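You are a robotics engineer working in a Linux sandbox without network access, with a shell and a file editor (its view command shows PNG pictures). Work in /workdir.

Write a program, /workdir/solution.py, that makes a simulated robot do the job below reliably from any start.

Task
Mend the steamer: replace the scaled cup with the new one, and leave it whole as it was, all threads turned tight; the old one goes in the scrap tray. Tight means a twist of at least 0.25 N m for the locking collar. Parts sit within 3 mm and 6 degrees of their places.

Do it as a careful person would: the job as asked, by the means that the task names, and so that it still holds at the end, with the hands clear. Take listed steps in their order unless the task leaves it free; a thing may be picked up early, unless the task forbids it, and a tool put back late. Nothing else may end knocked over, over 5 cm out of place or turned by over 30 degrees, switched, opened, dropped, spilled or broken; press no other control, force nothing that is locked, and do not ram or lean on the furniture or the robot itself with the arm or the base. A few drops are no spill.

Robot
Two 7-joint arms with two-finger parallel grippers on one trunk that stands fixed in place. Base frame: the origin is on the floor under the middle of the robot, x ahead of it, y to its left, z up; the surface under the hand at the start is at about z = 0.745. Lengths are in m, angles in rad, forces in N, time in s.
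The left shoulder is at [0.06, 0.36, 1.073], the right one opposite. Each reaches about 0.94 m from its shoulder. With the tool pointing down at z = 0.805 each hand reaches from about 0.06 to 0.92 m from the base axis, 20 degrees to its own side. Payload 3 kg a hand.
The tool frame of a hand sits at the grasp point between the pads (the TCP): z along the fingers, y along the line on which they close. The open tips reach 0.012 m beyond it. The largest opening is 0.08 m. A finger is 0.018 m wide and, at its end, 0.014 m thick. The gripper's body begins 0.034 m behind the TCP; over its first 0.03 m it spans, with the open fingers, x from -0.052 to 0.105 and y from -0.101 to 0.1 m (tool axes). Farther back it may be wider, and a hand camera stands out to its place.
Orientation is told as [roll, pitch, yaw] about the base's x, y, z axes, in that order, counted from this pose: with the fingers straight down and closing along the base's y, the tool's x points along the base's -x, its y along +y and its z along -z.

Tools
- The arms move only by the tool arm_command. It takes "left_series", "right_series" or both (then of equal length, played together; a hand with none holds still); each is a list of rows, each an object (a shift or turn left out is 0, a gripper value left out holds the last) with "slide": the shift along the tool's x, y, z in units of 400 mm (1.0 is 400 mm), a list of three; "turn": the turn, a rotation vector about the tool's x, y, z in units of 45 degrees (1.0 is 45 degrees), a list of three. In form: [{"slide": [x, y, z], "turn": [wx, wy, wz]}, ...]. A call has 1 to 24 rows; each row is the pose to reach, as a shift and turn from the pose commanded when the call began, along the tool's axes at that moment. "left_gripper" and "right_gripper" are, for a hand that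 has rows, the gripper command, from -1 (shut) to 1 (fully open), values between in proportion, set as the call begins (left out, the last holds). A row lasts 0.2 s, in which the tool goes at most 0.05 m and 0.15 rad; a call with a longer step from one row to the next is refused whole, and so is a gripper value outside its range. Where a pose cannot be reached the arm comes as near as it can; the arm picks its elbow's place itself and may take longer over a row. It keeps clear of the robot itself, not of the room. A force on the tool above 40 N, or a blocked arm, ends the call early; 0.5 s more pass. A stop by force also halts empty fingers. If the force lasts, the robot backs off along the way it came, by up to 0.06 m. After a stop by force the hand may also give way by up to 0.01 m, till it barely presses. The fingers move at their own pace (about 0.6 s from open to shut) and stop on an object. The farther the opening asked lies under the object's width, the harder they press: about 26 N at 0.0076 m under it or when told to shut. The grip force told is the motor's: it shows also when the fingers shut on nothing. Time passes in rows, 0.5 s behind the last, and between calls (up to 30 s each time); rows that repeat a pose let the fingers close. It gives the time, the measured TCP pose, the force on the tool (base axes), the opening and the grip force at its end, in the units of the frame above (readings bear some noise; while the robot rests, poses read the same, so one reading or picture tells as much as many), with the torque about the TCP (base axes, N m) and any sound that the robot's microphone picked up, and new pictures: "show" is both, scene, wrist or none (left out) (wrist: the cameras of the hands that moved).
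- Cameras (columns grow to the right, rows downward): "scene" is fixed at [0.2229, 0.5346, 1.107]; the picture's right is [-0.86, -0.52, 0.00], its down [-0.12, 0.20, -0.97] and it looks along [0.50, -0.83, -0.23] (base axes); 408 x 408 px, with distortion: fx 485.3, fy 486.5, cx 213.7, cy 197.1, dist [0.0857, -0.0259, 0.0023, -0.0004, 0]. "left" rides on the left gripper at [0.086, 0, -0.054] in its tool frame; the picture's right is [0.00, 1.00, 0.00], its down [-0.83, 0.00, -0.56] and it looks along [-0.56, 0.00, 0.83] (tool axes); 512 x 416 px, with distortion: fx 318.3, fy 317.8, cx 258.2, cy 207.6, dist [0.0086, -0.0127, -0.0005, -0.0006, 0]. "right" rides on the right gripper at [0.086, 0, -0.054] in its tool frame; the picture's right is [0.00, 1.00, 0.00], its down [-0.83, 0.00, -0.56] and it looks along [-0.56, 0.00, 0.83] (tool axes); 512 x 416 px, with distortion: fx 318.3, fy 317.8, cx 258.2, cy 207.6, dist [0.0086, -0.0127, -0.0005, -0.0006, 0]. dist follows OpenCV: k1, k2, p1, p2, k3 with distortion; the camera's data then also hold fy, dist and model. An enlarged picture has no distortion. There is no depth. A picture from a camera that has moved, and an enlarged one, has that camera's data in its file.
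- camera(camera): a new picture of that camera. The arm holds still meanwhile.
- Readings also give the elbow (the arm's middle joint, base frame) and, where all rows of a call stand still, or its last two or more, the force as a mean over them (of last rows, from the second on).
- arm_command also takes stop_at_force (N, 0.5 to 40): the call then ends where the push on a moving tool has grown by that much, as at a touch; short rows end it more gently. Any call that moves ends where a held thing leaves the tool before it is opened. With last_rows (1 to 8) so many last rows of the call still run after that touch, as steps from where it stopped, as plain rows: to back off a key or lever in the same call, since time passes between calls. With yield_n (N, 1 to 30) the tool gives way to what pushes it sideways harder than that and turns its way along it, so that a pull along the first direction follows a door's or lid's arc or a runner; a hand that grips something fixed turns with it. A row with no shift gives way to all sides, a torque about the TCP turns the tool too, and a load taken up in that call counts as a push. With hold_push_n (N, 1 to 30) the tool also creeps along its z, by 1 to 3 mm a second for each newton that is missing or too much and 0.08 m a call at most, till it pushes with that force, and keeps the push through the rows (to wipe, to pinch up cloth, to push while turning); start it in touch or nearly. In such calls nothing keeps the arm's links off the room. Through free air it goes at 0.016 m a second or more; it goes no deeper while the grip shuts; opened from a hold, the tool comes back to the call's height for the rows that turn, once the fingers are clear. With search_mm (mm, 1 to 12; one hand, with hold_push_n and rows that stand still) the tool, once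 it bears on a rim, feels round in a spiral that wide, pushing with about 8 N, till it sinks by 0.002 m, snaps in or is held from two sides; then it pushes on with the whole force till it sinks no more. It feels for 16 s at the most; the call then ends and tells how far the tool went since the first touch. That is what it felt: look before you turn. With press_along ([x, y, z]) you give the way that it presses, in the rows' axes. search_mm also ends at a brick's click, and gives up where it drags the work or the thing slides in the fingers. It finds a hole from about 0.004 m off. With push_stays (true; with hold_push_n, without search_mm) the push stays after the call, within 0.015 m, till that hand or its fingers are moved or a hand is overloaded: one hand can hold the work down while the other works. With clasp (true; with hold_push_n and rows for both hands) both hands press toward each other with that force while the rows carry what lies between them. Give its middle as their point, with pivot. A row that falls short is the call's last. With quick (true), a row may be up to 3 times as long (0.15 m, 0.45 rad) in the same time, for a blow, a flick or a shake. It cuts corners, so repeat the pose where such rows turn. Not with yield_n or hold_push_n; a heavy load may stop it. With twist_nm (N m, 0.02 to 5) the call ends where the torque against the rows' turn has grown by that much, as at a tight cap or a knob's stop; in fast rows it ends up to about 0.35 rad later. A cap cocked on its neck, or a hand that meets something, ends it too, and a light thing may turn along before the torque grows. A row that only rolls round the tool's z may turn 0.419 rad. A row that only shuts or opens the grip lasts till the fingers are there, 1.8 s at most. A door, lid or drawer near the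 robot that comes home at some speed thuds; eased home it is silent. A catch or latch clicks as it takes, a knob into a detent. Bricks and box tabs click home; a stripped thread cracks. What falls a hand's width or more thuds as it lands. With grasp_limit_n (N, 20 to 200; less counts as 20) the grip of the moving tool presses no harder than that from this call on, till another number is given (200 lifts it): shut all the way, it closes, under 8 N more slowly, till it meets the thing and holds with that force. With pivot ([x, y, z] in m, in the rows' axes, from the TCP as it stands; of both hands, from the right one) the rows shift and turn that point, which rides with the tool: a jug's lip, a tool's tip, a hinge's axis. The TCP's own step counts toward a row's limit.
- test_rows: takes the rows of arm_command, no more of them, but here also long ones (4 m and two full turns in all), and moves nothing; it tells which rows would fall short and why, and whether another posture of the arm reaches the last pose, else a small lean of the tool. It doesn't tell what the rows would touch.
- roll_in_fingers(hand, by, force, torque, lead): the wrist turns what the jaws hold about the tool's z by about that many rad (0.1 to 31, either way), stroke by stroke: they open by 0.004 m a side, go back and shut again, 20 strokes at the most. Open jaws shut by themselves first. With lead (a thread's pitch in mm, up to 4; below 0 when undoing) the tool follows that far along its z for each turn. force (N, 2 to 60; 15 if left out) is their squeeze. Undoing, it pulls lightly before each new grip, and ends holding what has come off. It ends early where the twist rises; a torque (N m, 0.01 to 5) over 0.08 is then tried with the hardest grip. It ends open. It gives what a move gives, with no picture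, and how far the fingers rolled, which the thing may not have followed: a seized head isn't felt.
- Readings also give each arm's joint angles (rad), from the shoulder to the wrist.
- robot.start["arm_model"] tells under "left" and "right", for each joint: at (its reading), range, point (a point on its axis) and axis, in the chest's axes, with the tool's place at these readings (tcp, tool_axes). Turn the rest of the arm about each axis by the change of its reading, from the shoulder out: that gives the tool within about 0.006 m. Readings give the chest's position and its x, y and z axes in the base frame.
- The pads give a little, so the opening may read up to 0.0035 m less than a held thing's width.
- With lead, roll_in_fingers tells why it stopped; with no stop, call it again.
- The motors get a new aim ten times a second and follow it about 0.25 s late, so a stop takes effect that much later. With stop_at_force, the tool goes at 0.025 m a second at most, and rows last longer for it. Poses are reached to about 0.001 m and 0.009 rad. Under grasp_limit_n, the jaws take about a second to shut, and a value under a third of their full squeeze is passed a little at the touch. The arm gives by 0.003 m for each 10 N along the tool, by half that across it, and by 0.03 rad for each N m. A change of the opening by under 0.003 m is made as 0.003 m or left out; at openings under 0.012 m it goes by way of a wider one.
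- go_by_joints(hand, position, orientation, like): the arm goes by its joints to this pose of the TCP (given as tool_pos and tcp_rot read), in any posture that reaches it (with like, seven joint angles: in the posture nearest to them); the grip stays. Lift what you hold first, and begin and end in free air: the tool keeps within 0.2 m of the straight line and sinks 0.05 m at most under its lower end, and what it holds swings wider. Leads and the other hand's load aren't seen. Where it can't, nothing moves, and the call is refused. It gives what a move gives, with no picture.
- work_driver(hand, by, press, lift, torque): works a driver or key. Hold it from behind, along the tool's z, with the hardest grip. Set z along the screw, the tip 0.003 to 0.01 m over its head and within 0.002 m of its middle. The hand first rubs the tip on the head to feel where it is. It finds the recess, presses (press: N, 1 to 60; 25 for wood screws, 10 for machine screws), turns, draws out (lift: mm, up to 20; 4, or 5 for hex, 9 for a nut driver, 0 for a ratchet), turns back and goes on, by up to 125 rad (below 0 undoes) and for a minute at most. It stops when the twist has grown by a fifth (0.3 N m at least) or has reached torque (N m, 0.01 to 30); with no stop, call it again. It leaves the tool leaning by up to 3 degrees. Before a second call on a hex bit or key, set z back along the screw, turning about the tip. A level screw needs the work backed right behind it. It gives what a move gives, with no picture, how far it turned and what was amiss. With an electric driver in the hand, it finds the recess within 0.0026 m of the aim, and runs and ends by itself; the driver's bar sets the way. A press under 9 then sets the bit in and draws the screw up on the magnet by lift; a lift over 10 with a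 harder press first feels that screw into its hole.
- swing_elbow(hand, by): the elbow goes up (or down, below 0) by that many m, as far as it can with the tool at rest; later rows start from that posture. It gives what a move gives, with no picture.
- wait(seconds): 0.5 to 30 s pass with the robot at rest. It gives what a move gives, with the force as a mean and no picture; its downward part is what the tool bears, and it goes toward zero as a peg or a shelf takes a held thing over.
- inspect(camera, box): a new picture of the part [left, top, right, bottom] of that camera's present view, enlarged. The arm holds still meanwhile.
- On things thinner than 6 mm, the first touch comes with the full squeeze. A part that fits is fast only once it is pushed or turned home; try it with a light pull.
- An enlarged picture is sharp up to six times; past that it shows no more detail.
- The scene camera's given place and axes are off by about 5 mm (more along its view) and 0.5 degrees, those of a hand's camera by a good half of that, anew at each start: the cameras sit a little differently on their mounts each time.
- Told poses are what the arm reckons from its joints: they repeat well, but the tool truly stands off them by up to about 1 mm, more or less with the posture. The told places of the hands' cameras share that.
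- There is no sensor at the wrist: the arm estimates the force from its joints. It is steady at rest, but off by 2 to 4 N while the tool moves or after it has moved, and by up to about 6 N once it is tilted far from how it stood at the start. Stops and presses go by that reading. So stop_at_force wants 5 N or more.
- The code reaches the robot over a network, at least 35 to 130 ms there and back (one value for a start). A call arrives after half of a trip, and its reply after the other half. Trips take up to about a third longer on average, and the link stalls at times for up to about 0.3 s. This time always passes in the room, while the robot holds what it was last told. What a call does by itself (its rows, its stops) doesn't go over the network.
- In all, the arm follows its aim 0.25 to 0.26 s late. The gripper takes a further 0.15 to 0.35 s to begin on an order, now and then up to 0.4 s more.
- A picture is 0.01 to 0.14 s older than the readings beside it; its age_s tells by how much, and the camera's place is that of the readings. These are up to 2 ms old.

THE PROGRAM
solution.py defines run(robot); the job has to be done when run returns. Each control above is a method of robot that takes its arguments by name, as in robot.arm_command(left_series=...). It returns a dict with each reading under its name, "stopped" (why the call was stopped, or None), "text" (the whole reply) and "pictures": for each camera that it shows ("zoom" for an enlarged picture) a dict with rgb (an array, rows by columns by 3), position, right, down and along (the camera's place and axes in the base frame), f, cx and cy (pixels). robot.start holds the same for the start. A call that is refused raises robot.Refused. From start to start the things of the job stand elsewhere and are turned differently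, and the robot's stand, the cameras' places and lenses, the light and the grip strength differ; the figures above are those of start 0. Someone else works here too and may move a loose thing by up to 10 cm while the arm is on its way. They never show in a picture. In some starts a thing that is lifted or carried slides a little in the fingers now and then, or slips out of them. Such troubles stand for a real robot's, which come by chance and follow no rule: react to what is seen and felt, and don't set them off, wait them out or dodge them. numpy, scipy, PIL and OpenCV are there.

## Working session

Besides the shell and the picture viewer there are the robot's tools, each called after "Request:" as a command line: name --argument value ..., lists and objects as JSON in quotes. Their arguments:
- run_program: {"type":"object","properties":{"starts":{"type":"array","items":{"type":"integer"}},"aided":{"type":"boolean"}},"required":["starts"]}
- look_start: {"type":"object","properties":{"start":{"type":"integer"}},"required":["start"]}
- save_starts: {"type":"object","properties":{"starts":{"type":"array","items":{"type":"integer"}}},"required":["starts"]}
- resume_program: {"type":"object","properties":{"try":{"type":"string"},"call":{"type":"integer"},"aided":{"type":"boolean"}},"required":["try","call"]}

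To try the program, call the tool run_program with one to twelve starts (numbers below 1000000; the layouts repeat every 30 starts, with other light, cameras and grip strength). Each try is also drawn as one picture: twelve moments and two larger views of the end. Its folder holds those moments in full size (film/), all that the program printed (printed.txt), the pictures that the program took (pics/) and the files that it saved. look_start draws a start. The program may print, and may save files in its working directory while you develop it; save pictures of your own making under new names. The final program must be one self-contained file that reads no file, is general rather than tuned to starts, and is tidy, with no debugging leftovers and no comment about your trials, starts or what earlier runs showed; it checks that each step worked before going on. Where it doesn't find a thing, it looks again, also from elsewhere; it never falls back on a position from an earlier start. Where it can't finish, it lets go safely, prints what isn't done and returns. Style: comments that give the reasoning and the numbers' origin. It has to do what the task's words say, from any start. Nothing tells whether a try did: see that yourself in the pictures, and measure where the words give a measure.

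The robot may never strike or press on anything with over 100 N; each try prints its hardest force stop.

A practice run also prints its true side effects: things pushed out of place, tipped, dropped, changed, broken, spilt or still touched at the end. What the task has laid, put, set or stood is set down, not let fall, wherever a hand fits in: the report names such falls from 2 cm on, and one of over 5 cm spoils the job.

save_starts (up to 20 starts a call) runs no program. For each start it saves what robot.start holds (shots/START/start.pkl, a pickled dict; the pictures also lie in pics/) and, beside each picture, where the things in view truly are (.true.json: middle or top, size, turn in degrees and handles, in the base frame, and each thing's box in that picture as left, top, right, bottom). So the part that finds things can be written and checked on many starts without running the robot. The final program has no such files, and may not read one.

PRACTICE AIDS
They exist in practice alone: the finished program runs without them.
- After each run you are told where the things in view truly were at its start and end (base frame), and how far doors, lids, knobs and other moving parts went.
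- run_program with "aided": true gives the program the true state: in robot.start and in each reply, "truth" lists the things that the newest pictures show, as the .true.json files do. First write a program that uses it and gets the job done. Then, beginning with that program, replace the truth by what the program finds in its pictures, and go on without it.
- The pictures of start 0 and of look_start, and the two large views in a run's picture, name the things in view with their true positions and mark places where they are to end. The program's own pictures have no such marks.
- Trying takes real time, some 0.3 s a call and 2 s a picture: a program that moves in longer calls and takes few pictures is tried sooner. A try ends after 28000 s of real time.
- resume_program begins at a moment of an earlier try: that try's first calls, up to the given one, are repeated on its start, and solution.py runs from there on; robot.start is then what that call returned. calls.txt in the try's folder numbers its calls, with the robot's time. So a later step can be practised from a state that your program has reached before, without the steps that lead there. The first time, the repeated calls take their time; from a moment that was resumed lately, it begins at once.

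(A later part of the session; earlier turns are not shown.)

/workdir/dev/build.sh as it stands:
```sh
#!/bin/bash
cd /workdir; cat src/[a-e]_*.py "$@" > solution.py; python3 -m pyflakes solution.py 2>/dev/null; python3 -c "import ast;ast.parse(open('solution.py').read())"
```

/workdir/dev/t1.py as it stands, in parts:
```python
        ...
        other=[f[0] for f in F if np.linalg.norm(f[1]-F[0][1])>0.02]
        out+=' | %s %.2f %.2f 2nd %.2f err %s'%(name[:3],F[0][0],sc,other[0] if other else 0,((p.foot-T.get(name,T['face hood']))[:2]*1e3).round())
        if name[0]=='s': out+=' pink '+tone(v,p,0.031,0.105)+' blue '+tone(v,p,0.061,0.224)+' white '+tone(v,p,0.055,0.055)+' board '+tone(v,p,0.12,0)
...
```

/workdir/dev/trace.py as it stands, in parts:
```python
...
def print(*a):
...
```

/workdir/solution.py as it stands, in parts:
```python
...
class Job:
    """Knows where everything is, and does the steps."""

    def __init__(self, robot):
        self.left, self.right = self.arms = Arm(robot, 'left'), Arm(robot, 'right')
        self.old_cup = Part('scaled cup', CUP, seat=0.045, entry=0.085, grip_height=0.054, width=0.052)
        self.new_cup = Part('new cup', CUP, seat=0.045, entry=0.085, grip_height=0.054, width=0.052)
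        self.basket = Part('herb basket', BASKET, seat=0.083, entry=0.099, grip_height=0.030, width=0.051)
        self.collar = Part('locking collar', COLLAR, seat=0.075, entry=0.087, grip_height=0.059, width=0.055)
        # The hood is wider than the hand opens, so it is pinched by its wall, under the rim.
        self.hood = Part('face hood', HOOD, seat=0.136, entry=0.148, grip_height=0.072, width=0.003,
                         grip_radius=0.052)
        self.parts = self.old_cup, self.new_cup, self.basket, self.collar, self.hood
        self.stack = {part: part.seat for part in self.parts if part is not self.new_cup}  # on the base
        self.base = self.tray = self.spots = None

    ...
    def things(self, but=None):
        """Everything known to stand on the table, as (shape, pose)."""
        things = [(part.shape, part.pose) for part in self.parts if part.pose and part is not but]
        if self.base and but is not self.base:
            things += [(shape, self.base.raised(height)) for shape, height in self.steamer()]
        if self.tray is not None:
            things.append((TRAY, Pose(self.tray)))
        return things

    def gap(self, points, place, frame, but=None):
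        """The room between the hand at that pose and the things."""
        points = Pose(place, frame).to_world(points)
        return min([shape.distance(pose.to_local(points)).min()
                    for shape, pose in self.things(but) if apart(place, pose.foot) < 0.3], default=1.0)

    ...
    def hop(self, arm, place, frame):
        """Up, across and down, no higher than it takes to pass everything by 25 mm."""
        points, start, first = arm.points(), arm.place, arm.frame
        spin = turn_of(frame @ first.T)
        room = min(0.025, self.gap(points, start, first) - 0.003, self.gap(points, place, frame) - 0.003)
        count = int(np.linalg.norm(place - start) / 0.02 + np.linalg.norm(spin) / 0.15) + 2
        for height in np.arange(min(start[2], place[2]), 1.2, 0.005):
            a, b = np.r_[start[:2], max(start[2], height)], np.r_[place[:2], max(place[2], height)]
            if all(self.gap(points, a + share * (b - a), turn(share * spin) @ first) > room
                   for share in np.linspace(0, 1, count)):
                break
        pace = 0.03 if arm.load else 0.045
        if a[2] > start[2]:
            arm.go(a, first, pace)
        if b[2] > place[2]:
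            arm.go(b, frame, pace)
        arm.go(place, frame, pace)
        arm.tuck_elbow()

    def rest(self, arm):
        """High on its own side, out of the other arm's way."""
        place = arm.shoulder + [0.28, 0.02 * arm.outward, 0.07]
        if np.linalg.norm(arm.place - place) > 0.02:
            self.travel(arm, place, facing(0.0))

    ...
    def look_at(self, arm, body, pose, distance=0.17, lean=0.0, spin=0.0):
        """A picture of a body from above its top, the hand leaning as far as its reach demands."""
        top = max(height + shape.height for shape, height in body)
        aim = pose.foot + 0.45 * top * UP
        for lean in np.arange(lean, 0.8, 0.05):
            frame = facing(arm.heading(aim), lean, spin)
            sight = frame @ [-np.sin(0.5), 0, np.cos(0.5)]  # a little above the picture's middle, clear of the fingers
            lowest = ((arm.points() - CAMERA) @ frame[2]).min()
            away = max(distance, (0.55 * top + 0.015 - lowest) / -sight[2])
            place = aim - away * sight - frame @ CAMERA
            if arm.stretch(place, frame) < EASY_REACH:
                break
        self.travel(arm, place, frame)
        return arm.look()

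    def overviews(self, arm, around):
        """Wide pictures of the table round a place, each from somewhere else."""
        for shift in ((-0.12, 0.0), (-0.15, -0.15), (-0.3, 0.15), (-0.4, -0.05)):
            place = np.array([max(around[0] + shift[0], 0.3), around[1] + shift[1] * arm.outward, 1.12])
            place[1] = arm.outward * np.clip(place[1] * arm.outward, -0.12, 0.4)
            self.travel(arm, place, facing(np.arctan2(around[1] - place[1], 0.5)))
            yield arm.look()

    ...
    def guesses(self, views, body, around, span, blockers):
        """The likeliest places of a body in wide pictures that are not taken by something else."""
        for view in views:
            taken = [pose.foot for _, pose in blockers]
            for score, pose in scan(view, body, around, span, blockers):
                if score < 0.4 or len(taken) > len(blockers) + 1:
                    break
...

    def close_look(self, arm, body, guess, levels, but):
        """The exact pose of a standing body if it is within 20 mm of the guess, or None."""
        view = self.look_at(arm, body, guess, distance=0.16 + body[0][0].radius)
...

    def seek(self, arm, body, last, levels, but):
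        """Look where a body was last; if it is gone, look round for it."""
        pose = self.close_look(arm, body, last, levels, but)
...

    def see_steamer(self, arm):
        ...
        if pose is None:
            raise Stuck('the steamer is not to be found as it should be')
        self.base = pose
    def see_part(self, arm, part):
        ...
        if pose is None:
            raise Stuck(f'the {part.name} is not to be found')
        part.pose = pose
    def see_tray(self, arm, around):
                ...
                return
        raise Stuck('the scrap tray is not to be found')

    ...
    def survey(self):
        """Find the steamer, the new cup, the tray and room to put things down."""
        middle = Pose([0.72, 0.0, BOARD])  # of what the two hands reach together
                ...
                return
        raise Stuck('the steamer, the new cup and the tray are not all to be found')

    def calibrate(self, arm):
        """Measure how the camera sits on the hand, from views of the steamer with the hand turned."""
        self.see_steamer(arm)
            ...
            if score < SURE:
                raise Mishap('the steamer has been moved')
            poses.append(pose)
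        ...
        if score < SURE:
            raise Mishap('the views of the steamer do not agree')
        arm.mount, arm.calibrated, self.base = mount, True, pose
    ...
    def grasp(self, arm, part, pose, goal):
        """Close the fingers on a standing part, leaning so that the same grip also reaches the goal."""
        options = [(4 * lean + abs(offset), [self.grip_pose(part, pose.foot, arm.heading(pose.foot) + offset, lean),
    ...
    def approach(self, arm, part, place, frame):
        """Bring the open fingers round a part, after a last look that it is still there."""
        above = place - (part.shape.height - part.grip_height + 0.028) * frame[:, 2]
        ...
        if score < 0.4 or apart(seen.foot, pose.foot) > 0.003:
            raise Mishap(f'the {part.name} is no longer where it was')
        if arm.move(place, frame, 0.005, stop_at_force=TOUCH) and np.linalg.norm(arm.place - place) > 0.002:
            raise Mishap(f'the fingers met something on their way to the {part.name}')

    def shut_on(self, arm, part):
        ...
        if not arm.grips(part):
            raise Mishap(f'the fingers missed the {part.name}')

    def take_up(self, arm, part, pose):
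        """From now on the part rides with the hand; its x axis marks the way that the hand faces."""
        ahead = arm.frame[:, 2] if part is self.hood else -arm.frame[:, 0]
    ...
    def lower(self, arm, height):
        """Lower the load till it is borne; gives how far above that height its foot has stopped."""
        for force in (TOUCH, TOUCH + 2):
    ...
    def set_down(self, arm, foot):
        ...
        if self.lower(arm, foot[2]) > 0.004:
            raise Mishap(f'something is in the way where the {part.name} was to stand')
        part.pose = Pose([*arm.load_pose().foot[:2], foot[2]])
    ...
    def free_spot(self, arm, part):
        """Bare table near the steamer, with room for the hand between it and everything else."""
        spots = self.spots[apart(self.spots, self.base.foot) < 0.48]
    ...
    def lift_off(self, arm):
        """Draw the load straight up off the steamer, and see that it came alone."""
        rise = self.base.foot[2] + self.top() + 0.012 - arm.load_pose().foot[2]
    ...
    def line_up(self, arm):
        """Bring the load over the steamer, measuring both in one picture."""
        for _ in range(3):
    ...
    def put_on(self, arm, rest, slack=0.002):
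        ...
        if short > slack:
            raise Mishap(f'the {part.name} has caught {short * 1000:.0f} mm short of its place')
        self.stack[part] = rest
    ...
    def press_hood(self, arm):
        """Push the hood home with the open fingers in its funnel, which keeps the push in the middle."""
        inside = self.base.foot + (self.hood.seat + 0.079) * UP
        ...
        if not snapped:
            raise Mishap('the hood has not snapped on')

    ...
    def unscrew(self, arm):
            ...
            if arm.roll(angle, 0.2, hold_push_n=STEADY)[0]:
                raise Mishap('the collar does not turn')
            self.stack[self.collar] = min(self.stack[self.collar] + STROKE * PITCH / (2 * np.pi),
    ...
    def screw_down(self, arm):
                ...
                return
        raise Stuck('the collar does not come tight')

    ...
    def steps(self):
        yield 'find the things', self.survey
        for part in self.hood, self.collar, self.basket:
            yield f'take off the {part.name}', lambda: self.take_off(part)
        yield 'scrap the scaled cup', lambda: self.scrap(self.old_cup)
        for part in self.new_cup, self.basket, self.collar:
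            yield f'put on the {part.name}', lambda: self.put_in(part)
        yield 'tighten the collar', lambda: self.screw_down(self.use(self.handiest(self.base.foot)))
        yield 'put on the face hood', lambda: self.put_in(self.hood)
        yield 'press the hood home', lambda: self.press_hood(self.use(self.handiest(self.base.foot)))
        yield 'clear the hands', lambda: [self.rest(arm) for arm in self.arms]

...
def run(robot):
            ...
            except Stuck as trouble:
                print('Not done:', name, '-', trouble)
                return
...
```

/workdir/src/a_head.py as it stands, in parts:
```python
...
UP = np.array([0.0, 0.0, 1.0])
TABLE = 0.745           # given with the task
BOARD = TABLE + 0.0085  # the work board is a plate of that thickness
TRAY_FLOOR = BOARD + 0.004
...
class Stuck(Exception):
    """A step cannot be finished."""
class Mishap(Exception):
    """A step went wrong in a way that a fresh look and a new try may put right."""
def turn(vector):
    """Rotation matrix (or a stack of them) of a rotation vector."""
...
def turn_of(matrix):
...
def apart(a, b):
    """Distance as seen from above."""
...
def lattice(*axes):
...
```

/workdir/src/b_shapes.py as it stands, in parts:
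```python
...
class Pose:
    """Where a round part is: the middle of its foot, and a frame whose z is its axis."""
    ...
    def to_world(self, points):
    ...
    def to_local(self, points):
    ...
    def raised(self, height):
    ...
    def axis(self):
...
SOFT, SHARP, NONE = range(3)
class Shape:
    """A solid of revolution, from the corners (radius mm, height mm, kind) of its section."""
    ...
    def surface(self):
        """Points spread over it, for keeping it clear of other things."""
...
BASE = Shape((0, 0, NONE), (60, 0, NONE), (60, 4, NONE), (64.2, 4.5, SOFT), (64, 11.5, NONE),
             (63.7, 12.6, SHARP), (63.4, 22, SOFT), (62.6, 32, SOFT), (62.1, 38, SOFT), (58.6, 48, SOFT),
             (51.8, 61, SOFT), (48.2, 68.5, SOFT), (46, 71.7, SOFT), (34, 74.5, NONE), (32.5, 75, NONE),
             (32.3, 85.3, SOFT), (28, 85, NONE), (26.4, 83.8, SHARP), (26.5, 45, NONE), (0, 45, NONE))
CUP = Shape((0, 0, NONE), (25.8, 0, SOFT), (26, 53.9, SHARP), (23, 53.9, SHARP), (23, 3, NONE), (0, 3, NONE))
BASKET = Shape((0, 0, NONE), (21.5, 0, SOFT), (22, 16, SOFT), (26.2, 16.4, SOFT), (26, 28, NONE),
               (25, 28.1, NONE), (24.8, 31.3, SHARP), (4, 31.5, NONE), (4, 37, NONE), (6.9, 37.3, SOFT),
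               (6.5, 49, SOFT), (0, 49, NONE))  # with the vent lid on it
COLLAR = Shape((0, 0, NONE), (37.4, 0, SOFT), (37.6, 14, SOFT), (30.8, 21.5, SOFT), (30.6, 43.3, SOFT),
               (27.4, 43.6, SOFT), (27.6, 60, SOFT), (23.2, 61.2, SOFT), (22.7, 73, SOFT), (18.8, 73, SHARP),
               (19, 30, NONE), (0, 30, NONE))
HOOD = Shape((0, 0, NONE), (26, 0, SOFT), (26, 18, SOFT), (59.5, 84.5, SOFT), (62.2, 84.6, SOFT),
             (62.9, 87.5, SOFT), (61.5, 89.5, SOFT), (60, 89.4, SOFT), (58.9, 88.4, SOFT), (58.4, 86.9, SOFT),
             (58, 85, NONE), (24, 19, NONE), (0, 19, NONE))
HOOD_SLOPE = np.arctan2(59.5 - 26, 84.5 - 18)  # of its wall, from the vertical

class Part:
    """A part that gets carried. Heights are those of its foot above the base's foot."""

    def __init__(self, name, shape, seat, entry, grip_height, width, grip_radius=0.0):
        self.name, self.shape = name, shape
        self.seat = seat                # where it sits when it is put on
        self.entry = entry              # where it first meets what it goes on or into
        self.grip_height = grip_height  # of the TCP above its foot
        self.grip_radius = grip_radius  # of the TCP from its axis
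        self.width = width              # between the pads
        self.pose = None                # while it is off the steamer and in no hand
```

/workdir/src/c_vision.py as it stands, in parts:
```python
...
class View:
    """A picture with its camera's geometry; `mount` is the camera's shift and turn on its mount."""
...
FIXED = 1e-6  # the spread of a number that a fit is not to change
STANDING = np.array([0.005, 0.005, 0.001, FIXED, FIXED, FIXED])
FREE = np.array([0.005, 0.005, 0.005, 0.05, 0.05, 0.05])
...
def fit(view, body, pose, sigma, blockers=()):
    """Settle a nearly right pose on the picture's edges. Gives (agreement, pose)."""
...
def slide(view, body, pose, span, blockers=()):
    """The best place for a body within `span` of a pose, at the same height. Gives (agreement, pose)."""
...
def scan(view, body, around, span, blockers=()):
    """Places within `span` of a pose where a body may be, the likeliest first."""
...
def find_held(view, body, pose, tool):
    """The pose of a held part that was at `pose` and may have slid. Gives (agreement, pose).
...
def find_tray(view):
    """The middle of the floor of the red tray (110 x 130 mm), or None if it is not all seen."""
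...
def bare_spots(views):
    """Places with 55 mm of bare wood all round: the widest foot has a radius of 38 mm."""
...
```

```bash
cd /workdir; cp -r src dev/src_v1; cat > src/d_arm.py <<'E'
# ------------------------------------------------------------------------------------- moving

DOWN = np.diag([-1.0, 1.0, -1.0])        # the tool's axes with the fingers straight down
CAMERA = np.array([0.086, 0.0, -0.054])  # in the tool's frame
OPEN = 0.08
EASY_REACH = 0.70                        # shoulder to wrist; the two links add up to 0.719 m


def facing(heading, lean=0.0, spin=0.0):
    """Tool axes: the fingers lean toward `heading`, and the hand is spun about them."""
    return turn(heading * UP) @ turn([0, -lean, 0]) @ turn(spin * UP) @ DOWN


def row(shift=np.zeros(3), spin=np.zeros(3)):
    """A row of arm_command, from metres and radians."""
    return {'slide': (np.asarray(shift) / 0.4).tolist(), 'turn': (np.asarray(spin) / (np.pi / 4)).tolist()}


class Arm:
    """One arm, its camera and what it holds."""

    def __init__(self, robot, side):
        self.robot, self.side = robot, side
        self.outward = 1 if side == 'left' else -1
        self.shoulder = np.array([0.06, 0.36 * self.outward, 1.073])
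        # The last joint's range is lopsided: this is the hand's spin in the middle of it.
        self.easy_spin = self.outward * np.mean(robot.start['arm_model'][side]['range'][6])
        self.reply = robot.start
        self.mount, self.calibrated = np.zeros(6), False
        self.load = None  # the part in the fingers
        self.hold = None  # and its pose in the tool's frame

    def read(self, name):
        return np.array(self.reply[f'{self.side}_{name}'], float)

    @property
    def place(self):
        return self.read('tool_pos')

    @property
    def frame(self):
        return Rotation.from_euler('xyz', self.read('tcp_rot')).as_matrix() @ DOWN

    @property
    def width(self):
        return float(self.read('grip_width'))

    def heard(self, sound):
        return any(line.startswith('heard') and sound in line for line in self.reply['text'].split('\n'))

    def heading(self, point):
        return np.arctan2(*(point - self.shoulder)[1::-1])

    def stretch(self, place, frame):
        """From the shoulder to the wrist, which lies 0.21 m behind the TCP and 0.088 m off its axis."""
        arm = place - 0.21 * frame[:, 2] - self.shoulder
        along = arm @ frame[:, 2]
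        return np.hypot(along, np.linalg.norm(arm - along * frame[:, 2]) - 0.088)

    def reaches(self, place, frame):
        """Whether the arm can get there by way of a point above it, clear of the robot itself."""
        spin = turn_of(self.frame.T @ frame)
        rows = [row((point - self.place) @ self.frame, spin) for point in (place + 0.05 * UP, place)]
        return 'fall short' not in self.robot.test_rows(**{f'{self.side}_series': rows})['text']

    def load_pose(self):
        return Pose(self.place + self.frame @ self.hold.foot, self.frame @ self.hold.frame)

    def note_load(self, pose):
        self.hold = Pose((pose.foot - self.place) @ self.frame, self.frame.T @ pose.frame)

    def carrying(self, foot, heading):
        """The tool's pose at which the load stands upright at that place, with its x that way."""
        frame = turn(heading * UP) @ self.hold.frame.T
        return foot - frame @ self.hold.foot, frame

    def points(self):
        """Points over the fingers, the gripper's body and the load, in the tool's frame."""
        half = self.width / 2 if self.load else 0.036
        fingers = [[x, side * (half + y), z] for x in (-0.009, 0.009) for side in (-1, 1)
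                   for y, z in ((0, 0.012), (0.014, 0.012), (0.018, -0.005), (0.026, -0.02))]
        bar = lattice([-0.035, 0, 0.035], np.linspace(-0.1, 0.1, 9), [-0.034, -0.064])
        camera = lattice([-0.052, 0.06, 0.083, 0.105], [-0.03, 0, 0.03], [-0.034, -0.064])
        load = self.hold.to_world(self.load.shape.surface()) if self.load else np.zeros((0, 3))
        return np.vstack([fingers, bar, camera, load])

    def grips(self, part):
        """The pads give by up to 3.5 mm, and a stepped part may sit on a narrower or wider step."""
        return max(part.width - 0.012, 0.001) < self.width < part.width + 0.008

    def play(self, rows, opening=None, **options):
        """Run rows; tells whether the call was stopped. Notices a load that has got away."""
        options[f'{self.side}_series'] = rows
        if opening is not None:
            options[f'{self.side}_gripper'] = 2 * opening / OPEN - 1
        self.reply = self.robot.arm_command(**options)
        stopped = self.reply['stopped'] or ''
        if self.load and ('left the tool' in stopped or not self.grips(self.load)):
            part, self.load = self.load, None
            part.pose = self.load_pose()
            raise Mishap(f'the {part.name} slipped out of the fingers')
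        return bool(stopped)

    def set_fingers(self, opening):
        self.play([row()], opening)

    def move(self, place, frame=None, pace=0.04, **options):
        """In a straight line from the measured pose, `pace` m a row; tells whether it was stopped."""
        frame = self.frame if frame is None else frame
        while True:
            shift, spin = (place - self.place) @ self.frame, turn_of(self.frame.T @ frame)
            count = int(max(np.linalg.norm(shift) / pace, np.linalg.norm(spin) / 0.13)) + 1
            shares = np.minimum(np.arange(1, min(count + 1, 24) + 1) / count, 1)  # the last row settles
            before = self.place
            stopped = self.play([row(share * shift, share * spin) for share in shares], **options)
            if stopped or count < 24 or 'out of reach' in self.reply['text']:
                return stopped

    def go(self, place, frame=None, pace=0.04):
        """A move through free air, which has to arrive.

        Each move lands within about 0.5 mm, however short it is, so nothing finer is corrected.
        """
        frame = self.frame if frame is None else frame
        for allowed in (0.002, 0.003, 0.005):
            if self.move(place, frame, pace):
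                raise Mishap(f'the {self.side} arm was stopped: {self.reply["stopped"]}')
            if np.linalg.norm(place - self.place) < allowed:
                return
        raise Mishap(f'the {self.side} arm cannot get to {place.round(2)}')

    def roll(self, angle, pace, **options):
        """Turn about the tool's axis; over 0 is anticlockwise seen from above. Gives (stopped, angle)."""
        before = self.frame
        count = int(np.ceil(abs(angle) / pace))
        stopped = self.play([row(spin=-angle * UP * (i + 1) / count) for i in range(count)], **options)
        turned = turn_of(self.frame @ before.T)[2]
        return stopped, turned + 2 * np.pi * round((angle / 2 - turned) / (2 * np.pi))

    def press(self, force, rows=6, **options):
        """Bear straight down with that force."""
        self.play([row()] * rows, hold_push_n=force, press_along=(-UP @ self.frame).tolist(), **options)

    def tuck_elbow(self):
        """Bring the elbow back over the arm if it has wandered outward, where there may be a wall."""
        if (self.read('elbow') - self.shoulder)[1] * self.outward > 0.09:
            self.reply = self.robot.swing_elbow(hand=self.side, by=0.1)

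    def look(self):
        return View(self.robot.camera(camera=self.side)['pictures'][self.side], self.mount)

E
sed -i '/^            before = self.place$/d' src/d_arm.py
python3 - <<'E'
p='/workdir/src/b_shapes.py'; s=open(p).read()
s=s[:s.index("class Part:")]+'''class Part:
    """A part that gets carried. `rest`, `seat` and `entry` are heights of its foot above the base's."""

    def __init__(self, name, shape, entry, rest, seat, grip_height, width, opening=0.072):
        self.name, self.shape = name, shape
        self.entry = entry              # where it first meets what it goes on or into
        self.rest = rest                # where it stops under its own weight
        self.seat = seat                # where it belongs
        self.grip_height = grip_height  # of the TCP above its foot
        self.width = width              # between the pads
        self.opening = opening          # of the fingers to pass round it
        self.pose = None                # while it is off the steamer and in no hand

    @property
    def body(self):
        return [(self.shape, 0.0)]


'''
open(p,'w').write(s)
E
cat > src/e_job.py <<'E'
# ------------------------------------------------------------------------------------ the job

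TRAY = Shape((0, 0, NONE), (80, 0, NONE), (80, 18, NONE), (0, 18, NONE))  # as a thing to keep clear of
SURE = 0.5        # agreement: true matches from close by reach 0.65 and more, chance ones 0.35
TOUCH = 6         # N: the force reading wanders by up to 4 N while the tool moves
PITCH = 0.003     # of the collar's thread
THREAD = 4 * np.pi
STROKE = 3.8      # rad: well inside the 5.7 that the last joint has
HOLD_DOWN = 24    # N: the base is loose and turns at 0.2 N m; pressed so, it stands 1 N m
STEADY = 10       # N: enough to keep the base from being dragged while the collar runs free
TIGHT = 0.55      # N m: the 0.25 asked for, and twice the 0.15 by which the reading may be off
PINCH_RADIUS = 0.052  # where the hood's wall is, 17 mm under its rim
PINCH_SIDE = 1.2  # rad round from the near side, where the leaning hand would line up with the forearm


class Job:
    """Knows where everything is, and does the steps."""

    def __init__(self, robot):
        self.robot = robot
        self.left, self.right = self.arms = Arm(robot, 'left'), Arm(robot, 'right')
        self.old_cup = Part('scaled cup', CUP, 0.085, 0.045, 0.045, grip_height=0.054, width=0.052)
        self.new_cup = Part('new cup', CUP, 0.085, 0.045, 0.045, grip_height=0.054, width=0.052)
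        self.basket = Part('herb basket', BASKET, 0.099, 0.083, 0.083, grip_height=0.030, width=0.051)
        self.collar = Part('locking collar', COLLAR, 0.087, 0.081, 0.075, grip_height=0.059, width=0.055)
        # The hood is wider than the hand opens, so it is pinched by its wall, under the rim.
        self.hood = Part('face hood', HOOD, 0.148, 0.138, 0.136, grip_height=0.072, width=0.003, opening=0.03)
        self.parts = self.old_cup, self.new_cup, self.basket, self.collar, self.hood
        self.stack = {part: part.seat for part in self.parts if part is not self.new_cup}  # on the base
        self.wound = THREAD  # how far the collar is screwed on
        self.base = self.tray = self.spots = None

    # What is where

    def steamer(self):
        return [(BASE, 0.0)] + [(part.shape, height) for part, height in self.stack.items()]

    def top(self):
        return max(height + shape.height for shape, height in self.steamer())

    def things(self, but=None):
        """Everything known to stand on the table, as (shape, pose)."""
        things = [(part.shape, part.pose) for part in self.parts if part.pose and part is not but]
        if self.base and but is not self.base:
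            things += [(shape, self.base.raised(height)) for shape, height in self.steamer()]
        if self.tray is not None:
            things.append((TRAY, Pose(self.tray)))
        return things

    def gap(self, points, place, frame, but=None):
        """The room between the hand at that pose and the things."""
        points = Pose(place, frame).to_world(points)
        return min([shape.distance(pose.to_local(points)).min()
                    for shape, pose in self.things(but) if apart(place, pose.foot) < 0.3], default=1.0)

    # Getting about

    def travel(self, arm, place, frame):
        if np.linalg.norm(turn_of(frame @ arm.frame.T)) > 2.2:
            # The short way round might run into the last joint's stop, so untwist first.
            heading = arm.heading(arm.place)
            self.hop(arm, *(arm.carrying(arm.load_pose().foot, heading) if arm.load else
                            (np.r_[arm.place[:2], max(arm.place[2], 1.03)], facing(heading))))
        self.hop(arm, place, frame)

    def hop(self, arm, place, frame):
        """Up, across and down, no higher than it takes to pass everything by 25 mm."""
        points, start, first = arm.points(), arm.place, arm.frame
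        spin = turn_of(frame @ first.T)
        room = min(0.025, self.gap(points, start, first) - 0.003, self.gap(points, place, frame) - 0.003)
        count = int(np.linalg.norm(place - start) / 0.02 + np.linalg.norm(spin) / 0.15) + 2
        for height in np.arange(min(start[2], place[2]), 1.2, 0.005):
            a, b = np.r_[start[:2], max(start[2], height)], np.r_[place[:2], max(place[2], height)]
            if all(self.gap(points, a + share * (b - a), turn(share * spin) @ first) > room
                   for share in np.linspace(0, 1, count)):
                break
        pace = 0.03 if arm.load else 0.045
        if a[2] > start[2]:
            arm.go(a, first, pace)
        if b[2] > place[2]:
            arm.go(b, frame, pace)
            arm.tuck_elbow()
        arm.go(place, frame, pace)
        arm.tuck_elbow()

    def rest(self, arm):
        """High on its own side, out of the other arm's way."""
        place = arm.shoulder + [0.28, 0.02 * arm.outward, 0.07]
        if np.linalg.norm(arm.place - place) > 0.02:
            self.travel(arm, place, facing(0.0))

    def arm_for(self, *points):
        """The arm that holds a part, else the one with least to stretch for these places, made ready."""
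        arm = min(self.arms, key=lambda arm: 0 if arm.load else max(apart(arm.shoulder, point) for point in points))
        self.rest(self.right if arm is self.left else self.left)
        if not arm.calibrated:
            self.calibrate(arm)
        return arm

    def choose(self, arm, options, but=None):
        """Of (cost, poses, ...) the one that is in easy reach, leaves the hand room, and costs least."""
        points = arm.points()

        def price(option):
            cost, poses = option[:2]
            cost += 200 * max(0, max(arm.stretch(*pose) for pose in poses) - EASY_REACH)
            return cost + 150 * max(0, 0.02 - self.gap(points, *poses[0], but))

        ranked = sorted(options, key=price)
        return next((option for option in ranked[:20] if arm.reaches(*option[1][0])), ranked[0])

    def turns(self, part):
        """How far the hand may be turned from its arm's heading for that part."""
        return np.linspace(-0.4, 0.4, 5) if part is self.hood else np.linspace(-1.6, 1.6, 17)

    # Looking

    def look_at(self, arm, body, pose, distance, lean=0.0, spin=0.0):
        """A picture of a body from above its top, the hand leaning as far as its reach demands."""
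        top = max(height + shape.height for shape, height in body)
        aim = pose.foot + 0.45 * top * UP
        for lean in np.arange(lean, 0.8, 0.05):
            frame = facing(arm.heading(aim), lean, spin)
            sight = frame @ [-np.sin(0.5), 0, np.cos(0.5)]  # a little above the picture's middle, clear of the fingers
            lowest = ((arm.points() - CAMERA) @ frame[2]).min()
            away = max(distance, (0.55 * top + 0.015 - lowest) / -sight[2])
            place = aim - away * sight - frame @ CAMERA
            if arm.stretch(place, frame) < EASY_REACH:
                break
        self.travel(arm, place, frame)
        return arm.look()

    def overviews(self, arm, around):
        """Wide pictures of the table round a place, each from somewhere else."""
        for shift in ((-0.12, 0.0), (-0.15, -0.15), (-0.3, 0.15), (-0.4, -0.05)):
            place = np.array([np.clip(around[0] + shift[0], 0.3, 0.62), around[1] + shift[1] * arm.outward, 1.12])
            place[1] = arm.outward * np.clip(place[1] * arm.outward, -0.1, 0.4)
            self.travel(arm, place, facing(np.arctan2(around[1] - place[1], 0.5)))
            yield arm.look()

    def blockers(self, arm, but):
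        held = [(arm.load.shape, arm.load_pose())] if arm.load else []
        return held + [(shape, pose) for shape, pose in self.things(but) if shape is not TRAY]

    def guesses(self, views, body, around, span, blockers):
        """The likeliest places of a body in wide pictures that are not taken by something else."""
        for view in views:
            taken = [pose.foot for _, pose in blockers]
            for score, pose in scan(view, body, around, span, blockers):
                if score < 0.4 or len(taken) > len(blockers) + 1:
                    break
                if all(apart(pose.foot, foot) > 0.04 for foot in taken):
                    taken.append(pose.foot)
                    yield pose

    def close_look(self, arm, body, guess, but):
        """The exact pose of a standing body if it is within 20 mm of the guess, or None."""
        view = self.look_at(arm, body, guess, 0.16 + body[0][0].radius)
        blockers = self.blockers(arm, but)
        levels = [TRAY_FLOOR] if self.tray is not None and apart(guess.foot, self.tray) < 0.05 else [BOARD, TABLE]
        starts = [slide(view, body, Pose([*guess.foot[:2], level]), 0.02, blockers)[1] for level in levels]
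        score, pose = max((fit(view, body, start, STANDING, blockers) for start in starts), key=lambda hit: hit[0])
        return pose if score > SURE else None

    def seek(self, arm, body, last, but):
        """Look where a body was last; if it is gone, look round for it."""
        last = Pose([*last.foot[:2], BOARD])
        pose = self.close_look(arm, body, last, but)
        if pose is None:
            for guess in self.guesses(self.overviews(arm, last.foot), body, last, 0.2, self.blockers(arm, but)):
                pose = self.close_look(arm, body, guess, but)
                if pose:
                    break
        return pose

    def see_steamer(self, arm):
        pose = self.seek(arm, self.steamer(), self.base, self.base)
        if pose is None:
            raise Mishap('the steamer is not to be found as it should be')
        self.base = pose

    def steamer_in(self, arm, view):
        """Whether a picture shows the steamer standing where it was; notes its exact place."""
        body, blockers = self.steamer(), self.blockers(arm, self.base)
        score, pose = fit(view, body, slide(view, body, self.base, 0.012, blockers)[1], STANDING, blockers)
        if score > SURE:
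            self.base = pose
        return score > SURE

    def on_steamer(self, arm, part, height):
        """The pose of a part that is not yet counted to the steamer, if it is seen on it, or None."""
        view = self.look_at(arm, self.steamer() + [(part.shape, height)], self.base, 0.22)
        score, pose = fit(view, part.body, self.base.raised(height), FREE, self.blockers(arm, part))
        print('! on_steamer', part.name, round(score, 2), (self.base.raised(height).to_local(pose.foot) * 1000).round(1), np.degrees(pose.tilt).round(1))
        return pose if score > SURE and apart(pose.foot, self.base.foot) < 0.005 else None

    def see_part(self, arm, part):
        """Find a part that is in no hand. One that got away over the steamer may be on it again."""
        if apart(part.pose.foot, self.base.foot) < 0.05:
            if self.on_steamer(arm, part, part.rest):
                self.stack[part], part.pose = part.rest, None
                return
        pose = self.seek(arm, part.body, part.pose, part)
        if pose is None:
            raise Mishap(f'the {part.name} is not to be found')
        part.pose = pose

    def see_tray(self, arm):
        for view in self.overviews(arm, self.tray):
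            tray = find_tray(view)
            if tray is not None:
                self.tray = tray
                return
        raise Mishap('the scrap tray is not to be found')

    def see_load(self, arm, view):
        """Measure how the load sits in the fingers. If the picture is no good, the last measure stands."""
        score, pose = find_held(view, arm.load.body, arm.load_pose(), Pose(arm.place, arm.frame))
        if score > 0.3:
            arm.note_load(pose)

    def survey(self):
        """Find the steamer, the new cup, the tray and room to put things down."""
        middle = Pose([0.72, 0.0, BOARD])  # of what the two hands reach together
        views = []
        for ahead, aside in ((0.40, 0.2), (0.52, 0.16), (0.33, 0.33)):
            for arm in sorted(self.arms, key=lambda arm: abs(arm.place[1])):
                self.travel(arm, np.array([ahead, aside * arm.outward, 1.15]), facing(-aside * arm.outward))
            views += [arm.look() for arm in self.arms]
            score, self.base = max((hit for view in views for hit in scan(view, self.steamer(), middle, 0.32)[:1]),
                                   key=lambda hit: hit[0])
            if score < SURE:
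                self.base = None
                continue
            hits = [hit for view in views for hit in scan(view, self.new_cup.body, self.base, 0.4, self.things())]
            score, cup = max((hit for hit in hits if apart(hit[1].foot, self.base.foot) > 0.085), key=lambda hit: hit[0])
            trays = [tray for tray in map(find_tray, views) if tray is not None]
            if score > SURE and trays:
                self.new_cup.pose, self.tray, self.spots = cup, trays[-1], bare_spots(views)
                return
        raise Stuck('the steamer, the new cup and the tray are not all to be found')

    def calibrate(self, arm):
        """Measure how the camera sits on the hand, from views of the steamer with the hand turned."""
        self.see_steamer(arm)
        views, poses, body = [], [], self.steamer()
        for distance, lean, spin in ((0.22, 0, 1.3), (0.22, 0, -1.3), (0.22, 0, 0), (0.28, 0.3, 0), (0.36, 0, 0)):
            views.append(self.look_at(arm, body, self.base, distance, lean, spin))
            start = slide(views[-1], body, self.base, 0.02)[1]
            score, pose = fit(views[-1], body, start, np.array([0.008] * 3 + [FIXED] * 3))
            if score < SURE:
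                raise Mishap('the steamer has been moved')
            poses.append(pose)
        score, mount, pose = calibrate(views, body, poses, arm.mount)
        if score < SURE:
            raise Mishap('the views of the steamer do not agree')
        arm.mount, arm.calibrated, self.base = mount, True, pose

    # Taking and putting

    def grip_pose(self, arm, part, foot, heading, lean):
        if part is self.hood:
            heading -= PINCH_SIDE * arm.outward
            inward = np.array([np.cos(heading), np.sin(heading), 0.0])
            return (foot + part.grip_height * UP - PINCH_RADIUS * inward,
                    facing(heading, HOOD_SLOPE, np.pi / 2 * arm.outward))
        # A leaning finger reaches deeper with its corner; only 14 mm of a cup stand out of the base.
        corner = 0.012 * (np.cos(lean) - 1) + 0.009 * np.sin(lean)
        return foot + (part.grip_height + corner) * UP, facing(heading, lean)

    def grasp(self, arm, part, foot, goal):
        """Close the fingers on a standing part, leaning so that the same grip also reaches the goal."""
        heading = arm.heading(foot)
        options = [(4 * lean + abs(offset), [self.grip_pose(arm, part, foot, heading + offset, lean),
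                                            self.grip_pose(arm, part, foot + 0.06 * UP, heading + offset, lean),
                                            self.grip_pose(arm, part, goal, arm.heading(goal), lean)], offset)
                   for lean in np.arange(0, 0.65, 0.08) for offset in self.turns(part)]
        _, poses, offset = self.choose(arm, options, but=self.base if part in self.stack else part)
        self.approach(arm, part, *poses[0])
        self.shut_on(arm, part)
        self.take_up(arm, part, foot, heading + offset)

    def approach(self, arm, part, place, frame):
        """Bring the open fingers round a part, after a last look that it is still there."""
        self.travel(arm, place - (part.shape.height - part.grip_height + 0.028) * frame[:, 2], frame)
        arm.set_fingers(part.opening)
        body, pose, but = (self.steamer(), self.base, self.base) if part in self.stack else (part.body, part.pose, part)
        score, seen = fit(arm.look(), body, pose, STANDING, self.blockers(arm, but))
        if score < 0.4 or apart(seen.foot, pose.foot) > 0.003:
            raise Mishap(f'the {part.name} is no longer where it was')
        if arm.move(place, frame, 0.005, stop_at_force=TOUCH) and np.linalg.norm(arm.place - place) > 0.002:
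            raise Mishap(f'the fingers met something on their way to the {part.name}')

    def shut_on(self, arm, part):
        arm.set_fingers(0.0)
        if not arm.grips(part):
            raise Mishap(f'the fingers missed the {part.name}')

    def take_up(self, arm, part, foot, heading):
        """From now on the part rides with the hand; its x axis marks the way that the hand faces."""
        arm.load, part.pose = part, None
        arm.note_load(Pose(foot, turn(heading * UP)))
        self.stack.pop(part, None)

    def lower(self, arm, height):
        """Lower the load till it is borne; gives how far above that height its foot has stopped."""
        for force in (TOUCH, TOUCH + 2):  # the first stop may be the reading's noise
            drop = arm.load_pose().foot[2] - height + 0.004
            arm.move(arm.place - drop * UP, pace=0.004, stop_at_force=force)
            short = arm.load_pose().foot[2] - height
            if short < 0.002:
                break
        return short

    def let_go(self, arm, part):
        arm.load = None
        arm.set_fingers(part.opening)
        arm.go(arm.place - (part.shape.height - part.grip_height + 0.03) * arm.frame[:, 2], pace=0.015)

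    def set_down(self, arm, foot):
        part = arm.load
        headings = arm.heading(foot) + self.turns(part)
        options = [(abs(heading - arm.heading(foot)), [arm.carrying(foot + 0.025 * UP, heading)], heading) for heading in headings]
        _, poses, heading = self.choose(arm, options)
        self.travel(arm, *poses[0])
        self.see_load(arm, arm.look())
        arm.go(*arm.carrying(foot + 0.015 * UP, heading))
        if self.lower(arm, foot[2]) > 0.004:
            raise Mishap(f'something is in the way where the {part.name} was to stand')
        part.pose = Pose([*arm.load_pose().foot[:2], foot[2]])
        self.let_go(arm, part)

    def free_spot(self, arm, part):
        """Bare table near the steamer, with room for the hand between it and everything else."""
        reach = apart(self.spots, arm.shoulder)
        # Nearer than 0.55 m the hand would line up with the forearm; beyond 0.75 m it has to lean.
        cost = apart(self.spots, self.base.foot) + 5 * np.maximum(0, abs(reach - 0.65) - 0.1)
        cost += 5 * np.maximum(0, -0.18 - self.spots[:, 1] * arm.outward)  # the other arm rests there
        for shape, pose in self.things(part):
            cost += 4 * np.maximum(0, 0.13 + shape.radius + part.shape.radius - apart(self.spots, pose.foot))
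        return self.spots[cost.argmin()]

    def lift_off(self, arm):
        """Draw the load straight up off the steamer, and see that it came alone."""
        part, place, height = arm.load, arm.place, arm.load_pose().foot[2] - self.base.foot[2]
        arm.go(place + (self.top() + 0.012 - height) * UP, pace=0.008)
        view = arm.look()
        self.see_load(arm, view)
        if not self.steamer_in(arm, view):
            arm.move(place, pace=0.004, stop_at_force=15)
            self.stack[part] = height
            self.let_go(arm, part)
            raise Mishap(f'the {part.name} has not come off alone')

    def fetch(self, arm, part, goal):
        """Get a part into the hand, from wherever it was last seen."""
        if part not in self.stack:
            self.grasp(arm, part, part.pose.foot, goal)
            arm.go(arm.place + 0.04 * UP, pace=0.008)
            return
        self.see_steamer(arm)
        if part is self.collar:
            self.unscrew(arm)
        else:
            self.grasp(arm, part, self.base.raised(self.stack[part]).foot, goal)
        self.lift_off(arm)

    def line_up(self, arm):
        """Bring the load over the steamer, measuring both in one picture."""
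        heading = arm.heading(self.base.foot)
        place, frame = arm.carrying(self.base.foot + (self.top() + 0.018) * UP, heading)
        if arm.load is not self.hood:
            place -= 0.1 * frame[:, 2] * [1, 1, 0]  # a leaning camera sees the base only from farther back
        self.travel(arm, place, frame)
        view = arm.look()
        self.see_load(arm, view)
        if not self.steamer_in(arm, view):
            self.see_steamer(arm)
            raise Mishap('the steamer was not seen past the load')
        self.travel(arm, *arm.carrying(self.base.foot + (self.top() + 0.01) * UP, heading))
        return heading

    def put_on(self, arm):
        """Lower the load onto the steamer till it rests, and let go."""
        part = arm.load
        heading = self.line_up(arm)
        arm.move(*arm.carrying(self.base.foot + (part.entry + 0.004) * UP, heading), 0.004, stop_at_force=TOUCH)
        rest = self.base.foot[2] + part.rest
        short = self.lower(arm, rest)
        if short > 0.003 and part is not self.hood:
            print('! search', part.name, short)
            arm.press(8, rows=3, search_mm=3)
            arm.press(1)
            short = self.lower(arm, rest)
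        if short > 0.003:
            raise Mishap(f'the {part.name} has caught {short * 1000:.0f} mm short of its place')
        self.stack[part] = part.rest
        self.let_go(arm, part)

    # The collar's thread

    def wind(self, angle):
        """Keep count of how far the collar is screwed on, and so of its height."""
        self.wound += angle
        self.stack[self.collar] = self.collar.rest - np.clip(self.wound, 0, THREAD) * PITCH / (2 * np.pi)

    def grip_collar(self, arm, way, again):
        """Take hold of the collar at the beginning of a stroke that way (1 is anticlockwise)."""
        place = self.base.foot + (self.stack[self.collar] + self.collar.grip_height) * UP
        frame = facing(arm.heading(place), 0.0, arm.easy_spin - way * STROKE / 2)
        if again:
            # Turning has centred the hand on the thread better than any picture, so it stays there.
            arm.press(1)
            place[:2] = arm.place[:2]
            arm.set_fingers(self.collar.opening)
            arm.roll(-way * STROKE * 0.9, 0.4)
            arm.go(place, frame)
        else:
            self.approach(arm, self.collar, place, frame)
        self.shut_on(arm, self.collar)

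    def unscrew(self, arm):
        again = False
        while not again or self.wound > -2:  # a third of a turn to spare
            self.grip_collar(arm, 1, again)
            angle = STROKE
            if not again:
                arm.press(HOLD_DOWN)
                angle -= arm.roll(0.6, 0.05, hold_push_n=HOLD_DOWN)[1]
            arm.press(STEADY)
            if arm.roll(angle, 0.2, hold_push_n=STEADY)[0]:
                raise Mishap('the collar does not turn')
            self.wind(-STROKE)
            again = True
        arm.press(1)
        self.wound = 0.0
        self.take_up(arm, self.collar, self.base.raised(self.collar.rest).foot,
                     arm.heading(arm.place) + arm.easy_spin + STROKE / 2)

    def tighten(self, arm):
        arm.roll(-0.2, 0.05, hold_push_n=HOLD_DOWN)
        idle = arm.read('torque')[2]
        for _ in range(2):
            if arm.roll(-1.6, 0.07, hold_push_n=HOLD_DOWN, twist_nm=0.3)[0]:
                break
        else:
            return False
        for _ in range(40):
            arm.roll(-0.012, 0.006, hold_push_n=HOLD_DOWN)
            if arm.read('torque')[2] - idle > TIGHT:
                return True
        return False

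    # The steps. Each one begins from what is known, so it can be begun again after a mishap.

    def take_off(self, part):
        arm = self.arm_for(self.base.foot)
        if part.pose:
            self.see_part(arm, part)
        spot = self.free_spot(arm, part)
        if not arm.load:
            self.fetch(arm, part, spot)
        self.set_down(arm, spot)

    def scrap(self):
        arm = self.arm_for(self.base.foot, self.tray)
        if not arm.load:
            self.see_tray(arm)
            if self.old_cup.pose:
                self.see_part(arm, self.old_cup)
            self.fetch(arm, self.old_cup, self.tray + 0.05 * UP)
        self.set_down(arm, self.tray)

    def put_in(self, part):
        arm = self.arm_for(self.base.foot, (part.pose or self.base).foot)
        if part.pose:
            self.see_part(arm, part)
        if part.pose:
            self.fetch(arm, part, self.base.foot + (self.top() + 0.018) * UP)
        if arm.load:
            self.put_on(arm)

    def screw_down(self):
        arm = self.arm_for(self.base.foot)
        self.see_steamer(arm)
        for stroke in range(6):
            self.grip_collar(arm, -1, stroke > 0)
            if self.wound + STROKE < THREAD - 0.8:  # well short of the seat it can go quickly
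                arm.press(STEADY)
                self.wind(-arm.roll(-STROKE, 0.2, hold_push_n=STEADY, twist_nm=0.5)[1])
                continue
            arm.press(HOLD_DOWN)
            if self.tighten(arm):
                arm.press(1)
                self.wind(THREAD - self.wound)
                self.let_go(arm, self.collar)
                return
        raise Stuck('the collar does not come tight')

    def press_hood(self):
        """Push the hood home with the open fingers in its funnel, which keeps the push in the middle."""
        arm = self.arm_for(self.base.foot)
        inside = self.base.foot + (self.hood.seat + 0.079) * UP
        options = [(lean, [(inside + 0.035 * UP, facing(arm.heading(inside), lean))]) for lean in np.arange(0, 0.26, 0.05)]
        self.travel(arm, *self.choose(arm, options)[1][0])
        arm.set_fingers(0.07)
        arm.move(inside - 0.006 * UP, pace=0.005, stop_at_force=TOUCH)
        for force in (24, 32):
            arm.press(force, rows=10)
            if arm.heard('snap'):
                break
        snapped = arm.heard('snap')
        arm.press(1)
        arm.go(inside + 0.035 * UP, pace=0.01)
        if not snapped:
            raise Mishap('the hood has not snapped on')
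        self.stack[self.hood] = self.hood.seat

    def steps(self):
        yield 'find the things', self.survey
        for part in self.hood, self.collar, self.basket:
            yield f'take off the {part.name}', lambda: self.take_off(part)
        yield 'scrap the scaled cup', self.scrap
        for part in self.new_cup, self.basket, self.collar:
            yield f'put on the {part.name}', lambda: self.put_in(part)
        yield 'tighten the collar', self.screw_down
        yield 'put on the face hood', lambda: self.put_in(self.hood)
        yield 'press the hood home', self.press_hood
        yield 'clear the hands', lambda: [self.rest(arm) for arm in self.arms]

    def back_off(self):
        """After a mishap: let things settle, open fingers that carry nothing, and rise clear of the work."""
        reply = self.robot.wait(seconds=1.0)
        for arm in self.arms:
            arm.reply = reply
            if arm.place[2] < 1.0:
                if arm.load:
                    arm.move(arm.place + 0.04 * UP, pace=0.008)
                else:
                    arm.set_fingers(0.03 if arm.width < 0.035 else 0.072)
                    arm.move(arm.place - 0.04 * arm.frame[:, 2], pace=0.01)


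def run(robot):
    job = Job(robot)
    for name, step in job.steps():
        print(name)
        for attempt in range(4):
            try:
                if attempt:
                    job.back_off()
                step()
                break
            except Mishap as trouble:
                print('MISHAP', trouble)
            except Stuck as trouble:
                print('Not done:', name, '-', trouble)
                return
        else:
            print('Not done:', name)
            return
E
dev/build.sh dev/trace.py
```

```text
(no output)
```

Request:
run_program --starts '[6,15,2,4]' --aided true

```text
start 6: the program ran to its end; ended at 415 s after 260 calls; force stops 0; side effects: none; picture: runs/031_start6/film.png
truly, at the start (base frame, m): new cup middle [0.85, 0.25, 0.781], turned -178.0 degrees; vent lid middle [0.81, 0.11, 0.872], turned -90.0 degrees; locking collar middle [0.81, 0.11, 0.866], turned -90.0 degrees; face hood middle [0.81, 0.11, 0.935], turned -90.0 degrees; scrap top [0.725, -0.165, 0.758], turned -90.0 degrees; scrap tray middle [0.725, -0.165, 0.765], turned -90.0 degrees
truly, at the end (base frame, m): vent lid middle [0.813, 0.108, 0.872], turned -89.0 degrees; locking collar middle [0.814, 0.108, 0.866], turned -7.0 degrees; face hood middle [0.814, 0.108, 0.935], turned -87.0 degrees; scaled cup middle [0.726, -0.162, 0.785], turned -107.0 degrees; scrap top [0.726, -0.165, 0.758], turned -90.0 degrees

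start 15: the program ran to its end; ended at 263 s after 181 calls; force stops 0; side effects: st cup old was dropped, not set down; picture: runs/031_start15/film.png
truly, at the start (base frame, m): new cup middle [0.684, 0.191, 0.781], turned -165.0 degrees; vent lid middle [0.76, -0.09, 0.872], turned -90.0 degrees; locking collar middle [0.76, -0.09, 0.866], turned -90.0 degrees; face hood middle [0.76, -0.09, 0.935], turned -90.0 degrees; scrap top [0.675, -0.365, 0.758], turned -90.0 degrees
truly, at the end (base frame, m): new cup middle [0.684, 0.191, 0.781], turned -165.0 degrees; herb basket middle [0.779, -0.549, 0.759], turned -125.0 degrees; vent lid middle [0.78, -0.549, 0.78], turned -125.0 degrees; locking collar middle [0.378, 0.18, 0.781], turned -57.0 degrees; face hood middle [0.527, -0.028, 0.789], turned -73.0 degrees; scaled cup middle [0.725, -0.186, 0.78], turned -16.0 degrees; scrap top [0.675, -0.365, 0.758], turned -90.0 degrees; steamer base middle [0.761, -0.089, 0.796], turned -90.0 degrees; grey work board middle [0.74, -0.11, 0.749], turned -90.0 degrees; scrap tray middle [0.675, -0.365, 0.765], turned -90.0 degrees
[114] MISHAP the scaled cup slipped out of the fingers
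[137] MISHAP the scaled cup is no longer where it was
[144] ! on_steamer scaled cup 0.32 [-1.8 -0.7  0.6] 0.5
[150] MISHAP the scaled cup is no longer where it was
[159] ! on_steamer scaled cup 0.33 [-1.2 -0.  -0.7] 0.9
[181] MISHAP the scaled cup is not to be found
[181] Not done: scrap the scaled cup

start 2: the program ran to its end; ended at 424 s after 280 calls; force stops 0; side effects: none; picture: runs/031_start2/film.png
truly, at the start (base frame, m): new cup middle [0.689, 0.251, 0.781], turned 165.0 degrees; vent lid middle [0.76, 0.11, 0.872], turned -90.0 degrees; locking collar middle [0.76, 0.11, 0.866], turned -90.0 degrees; face hood middle [0.76, 0.11, 0.935], turned -90.0 degrees; scrap top [0.675, -0.165, 0.758], turned -90.0 degrees; scrap tray middle [0.675, -0.165, 0.765], turned -90.0 degrees
truly, at the end (base frame, m): vent lid middle [0.765, 0.108, 0.872], turned -88.0 degrees; locking collar middle [0.765, 0.108, 0.866], turned -9.0 degrees; face hood middle [0.765, 0.108, 0.935], turned -88.0 degrees; scaled cup middle [0.675, -0.162, 0.785], turned -110.0 degrees; scrap top [0.676, -0.166, 0.758], turned -90.0 degrees
[113] MISHAP the scaled cup slipped out of the fingers
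[120] ! on_steamer scaled cup 0.83 [0.7 0.4 0.2] 0.1

start 4: the program ran to its end; ended at 433 s after 283 calls; force stops 0; side effects: none; picture: runs/031_start4/film.png
truly, at the start (base frame, m): new cup middle [0.702, 0.187, 0.781], turned -80.0 degrees; vent lid middle [0.71, -0.04, 0.872], turned -90.0 degrees; locking collar middle [0.71, -0.04, 0.866], turned -90.0 degrees; face hood middle [0.71, -0.04, 0.935], turned -90.0 degrees; scrap top [0.625, -0.315, 0.758], turned -90.0 degrees; scrap tray middle [0.625, -0.315, 0.765], turned -90.0 degrees
truly, at the end (base frame, m): new cup middle [0.715, -0.037, 0.826], turned -100.0 degrees; vent lid middle [0.716, -0.036, 0.872], turned -97.0 degrees; locking collar middle [0.716, -0.037, 0.866], turned -86.0 degrees; face hood middle [0.716, -0.037, 0.935], turned -84.0 degrees; scaled cup middle [0.628, -0.312, 0.785], turned -110.0 degrees; scrap top [0.626, -0.314, 0.758], turned -90.0 degrees
```

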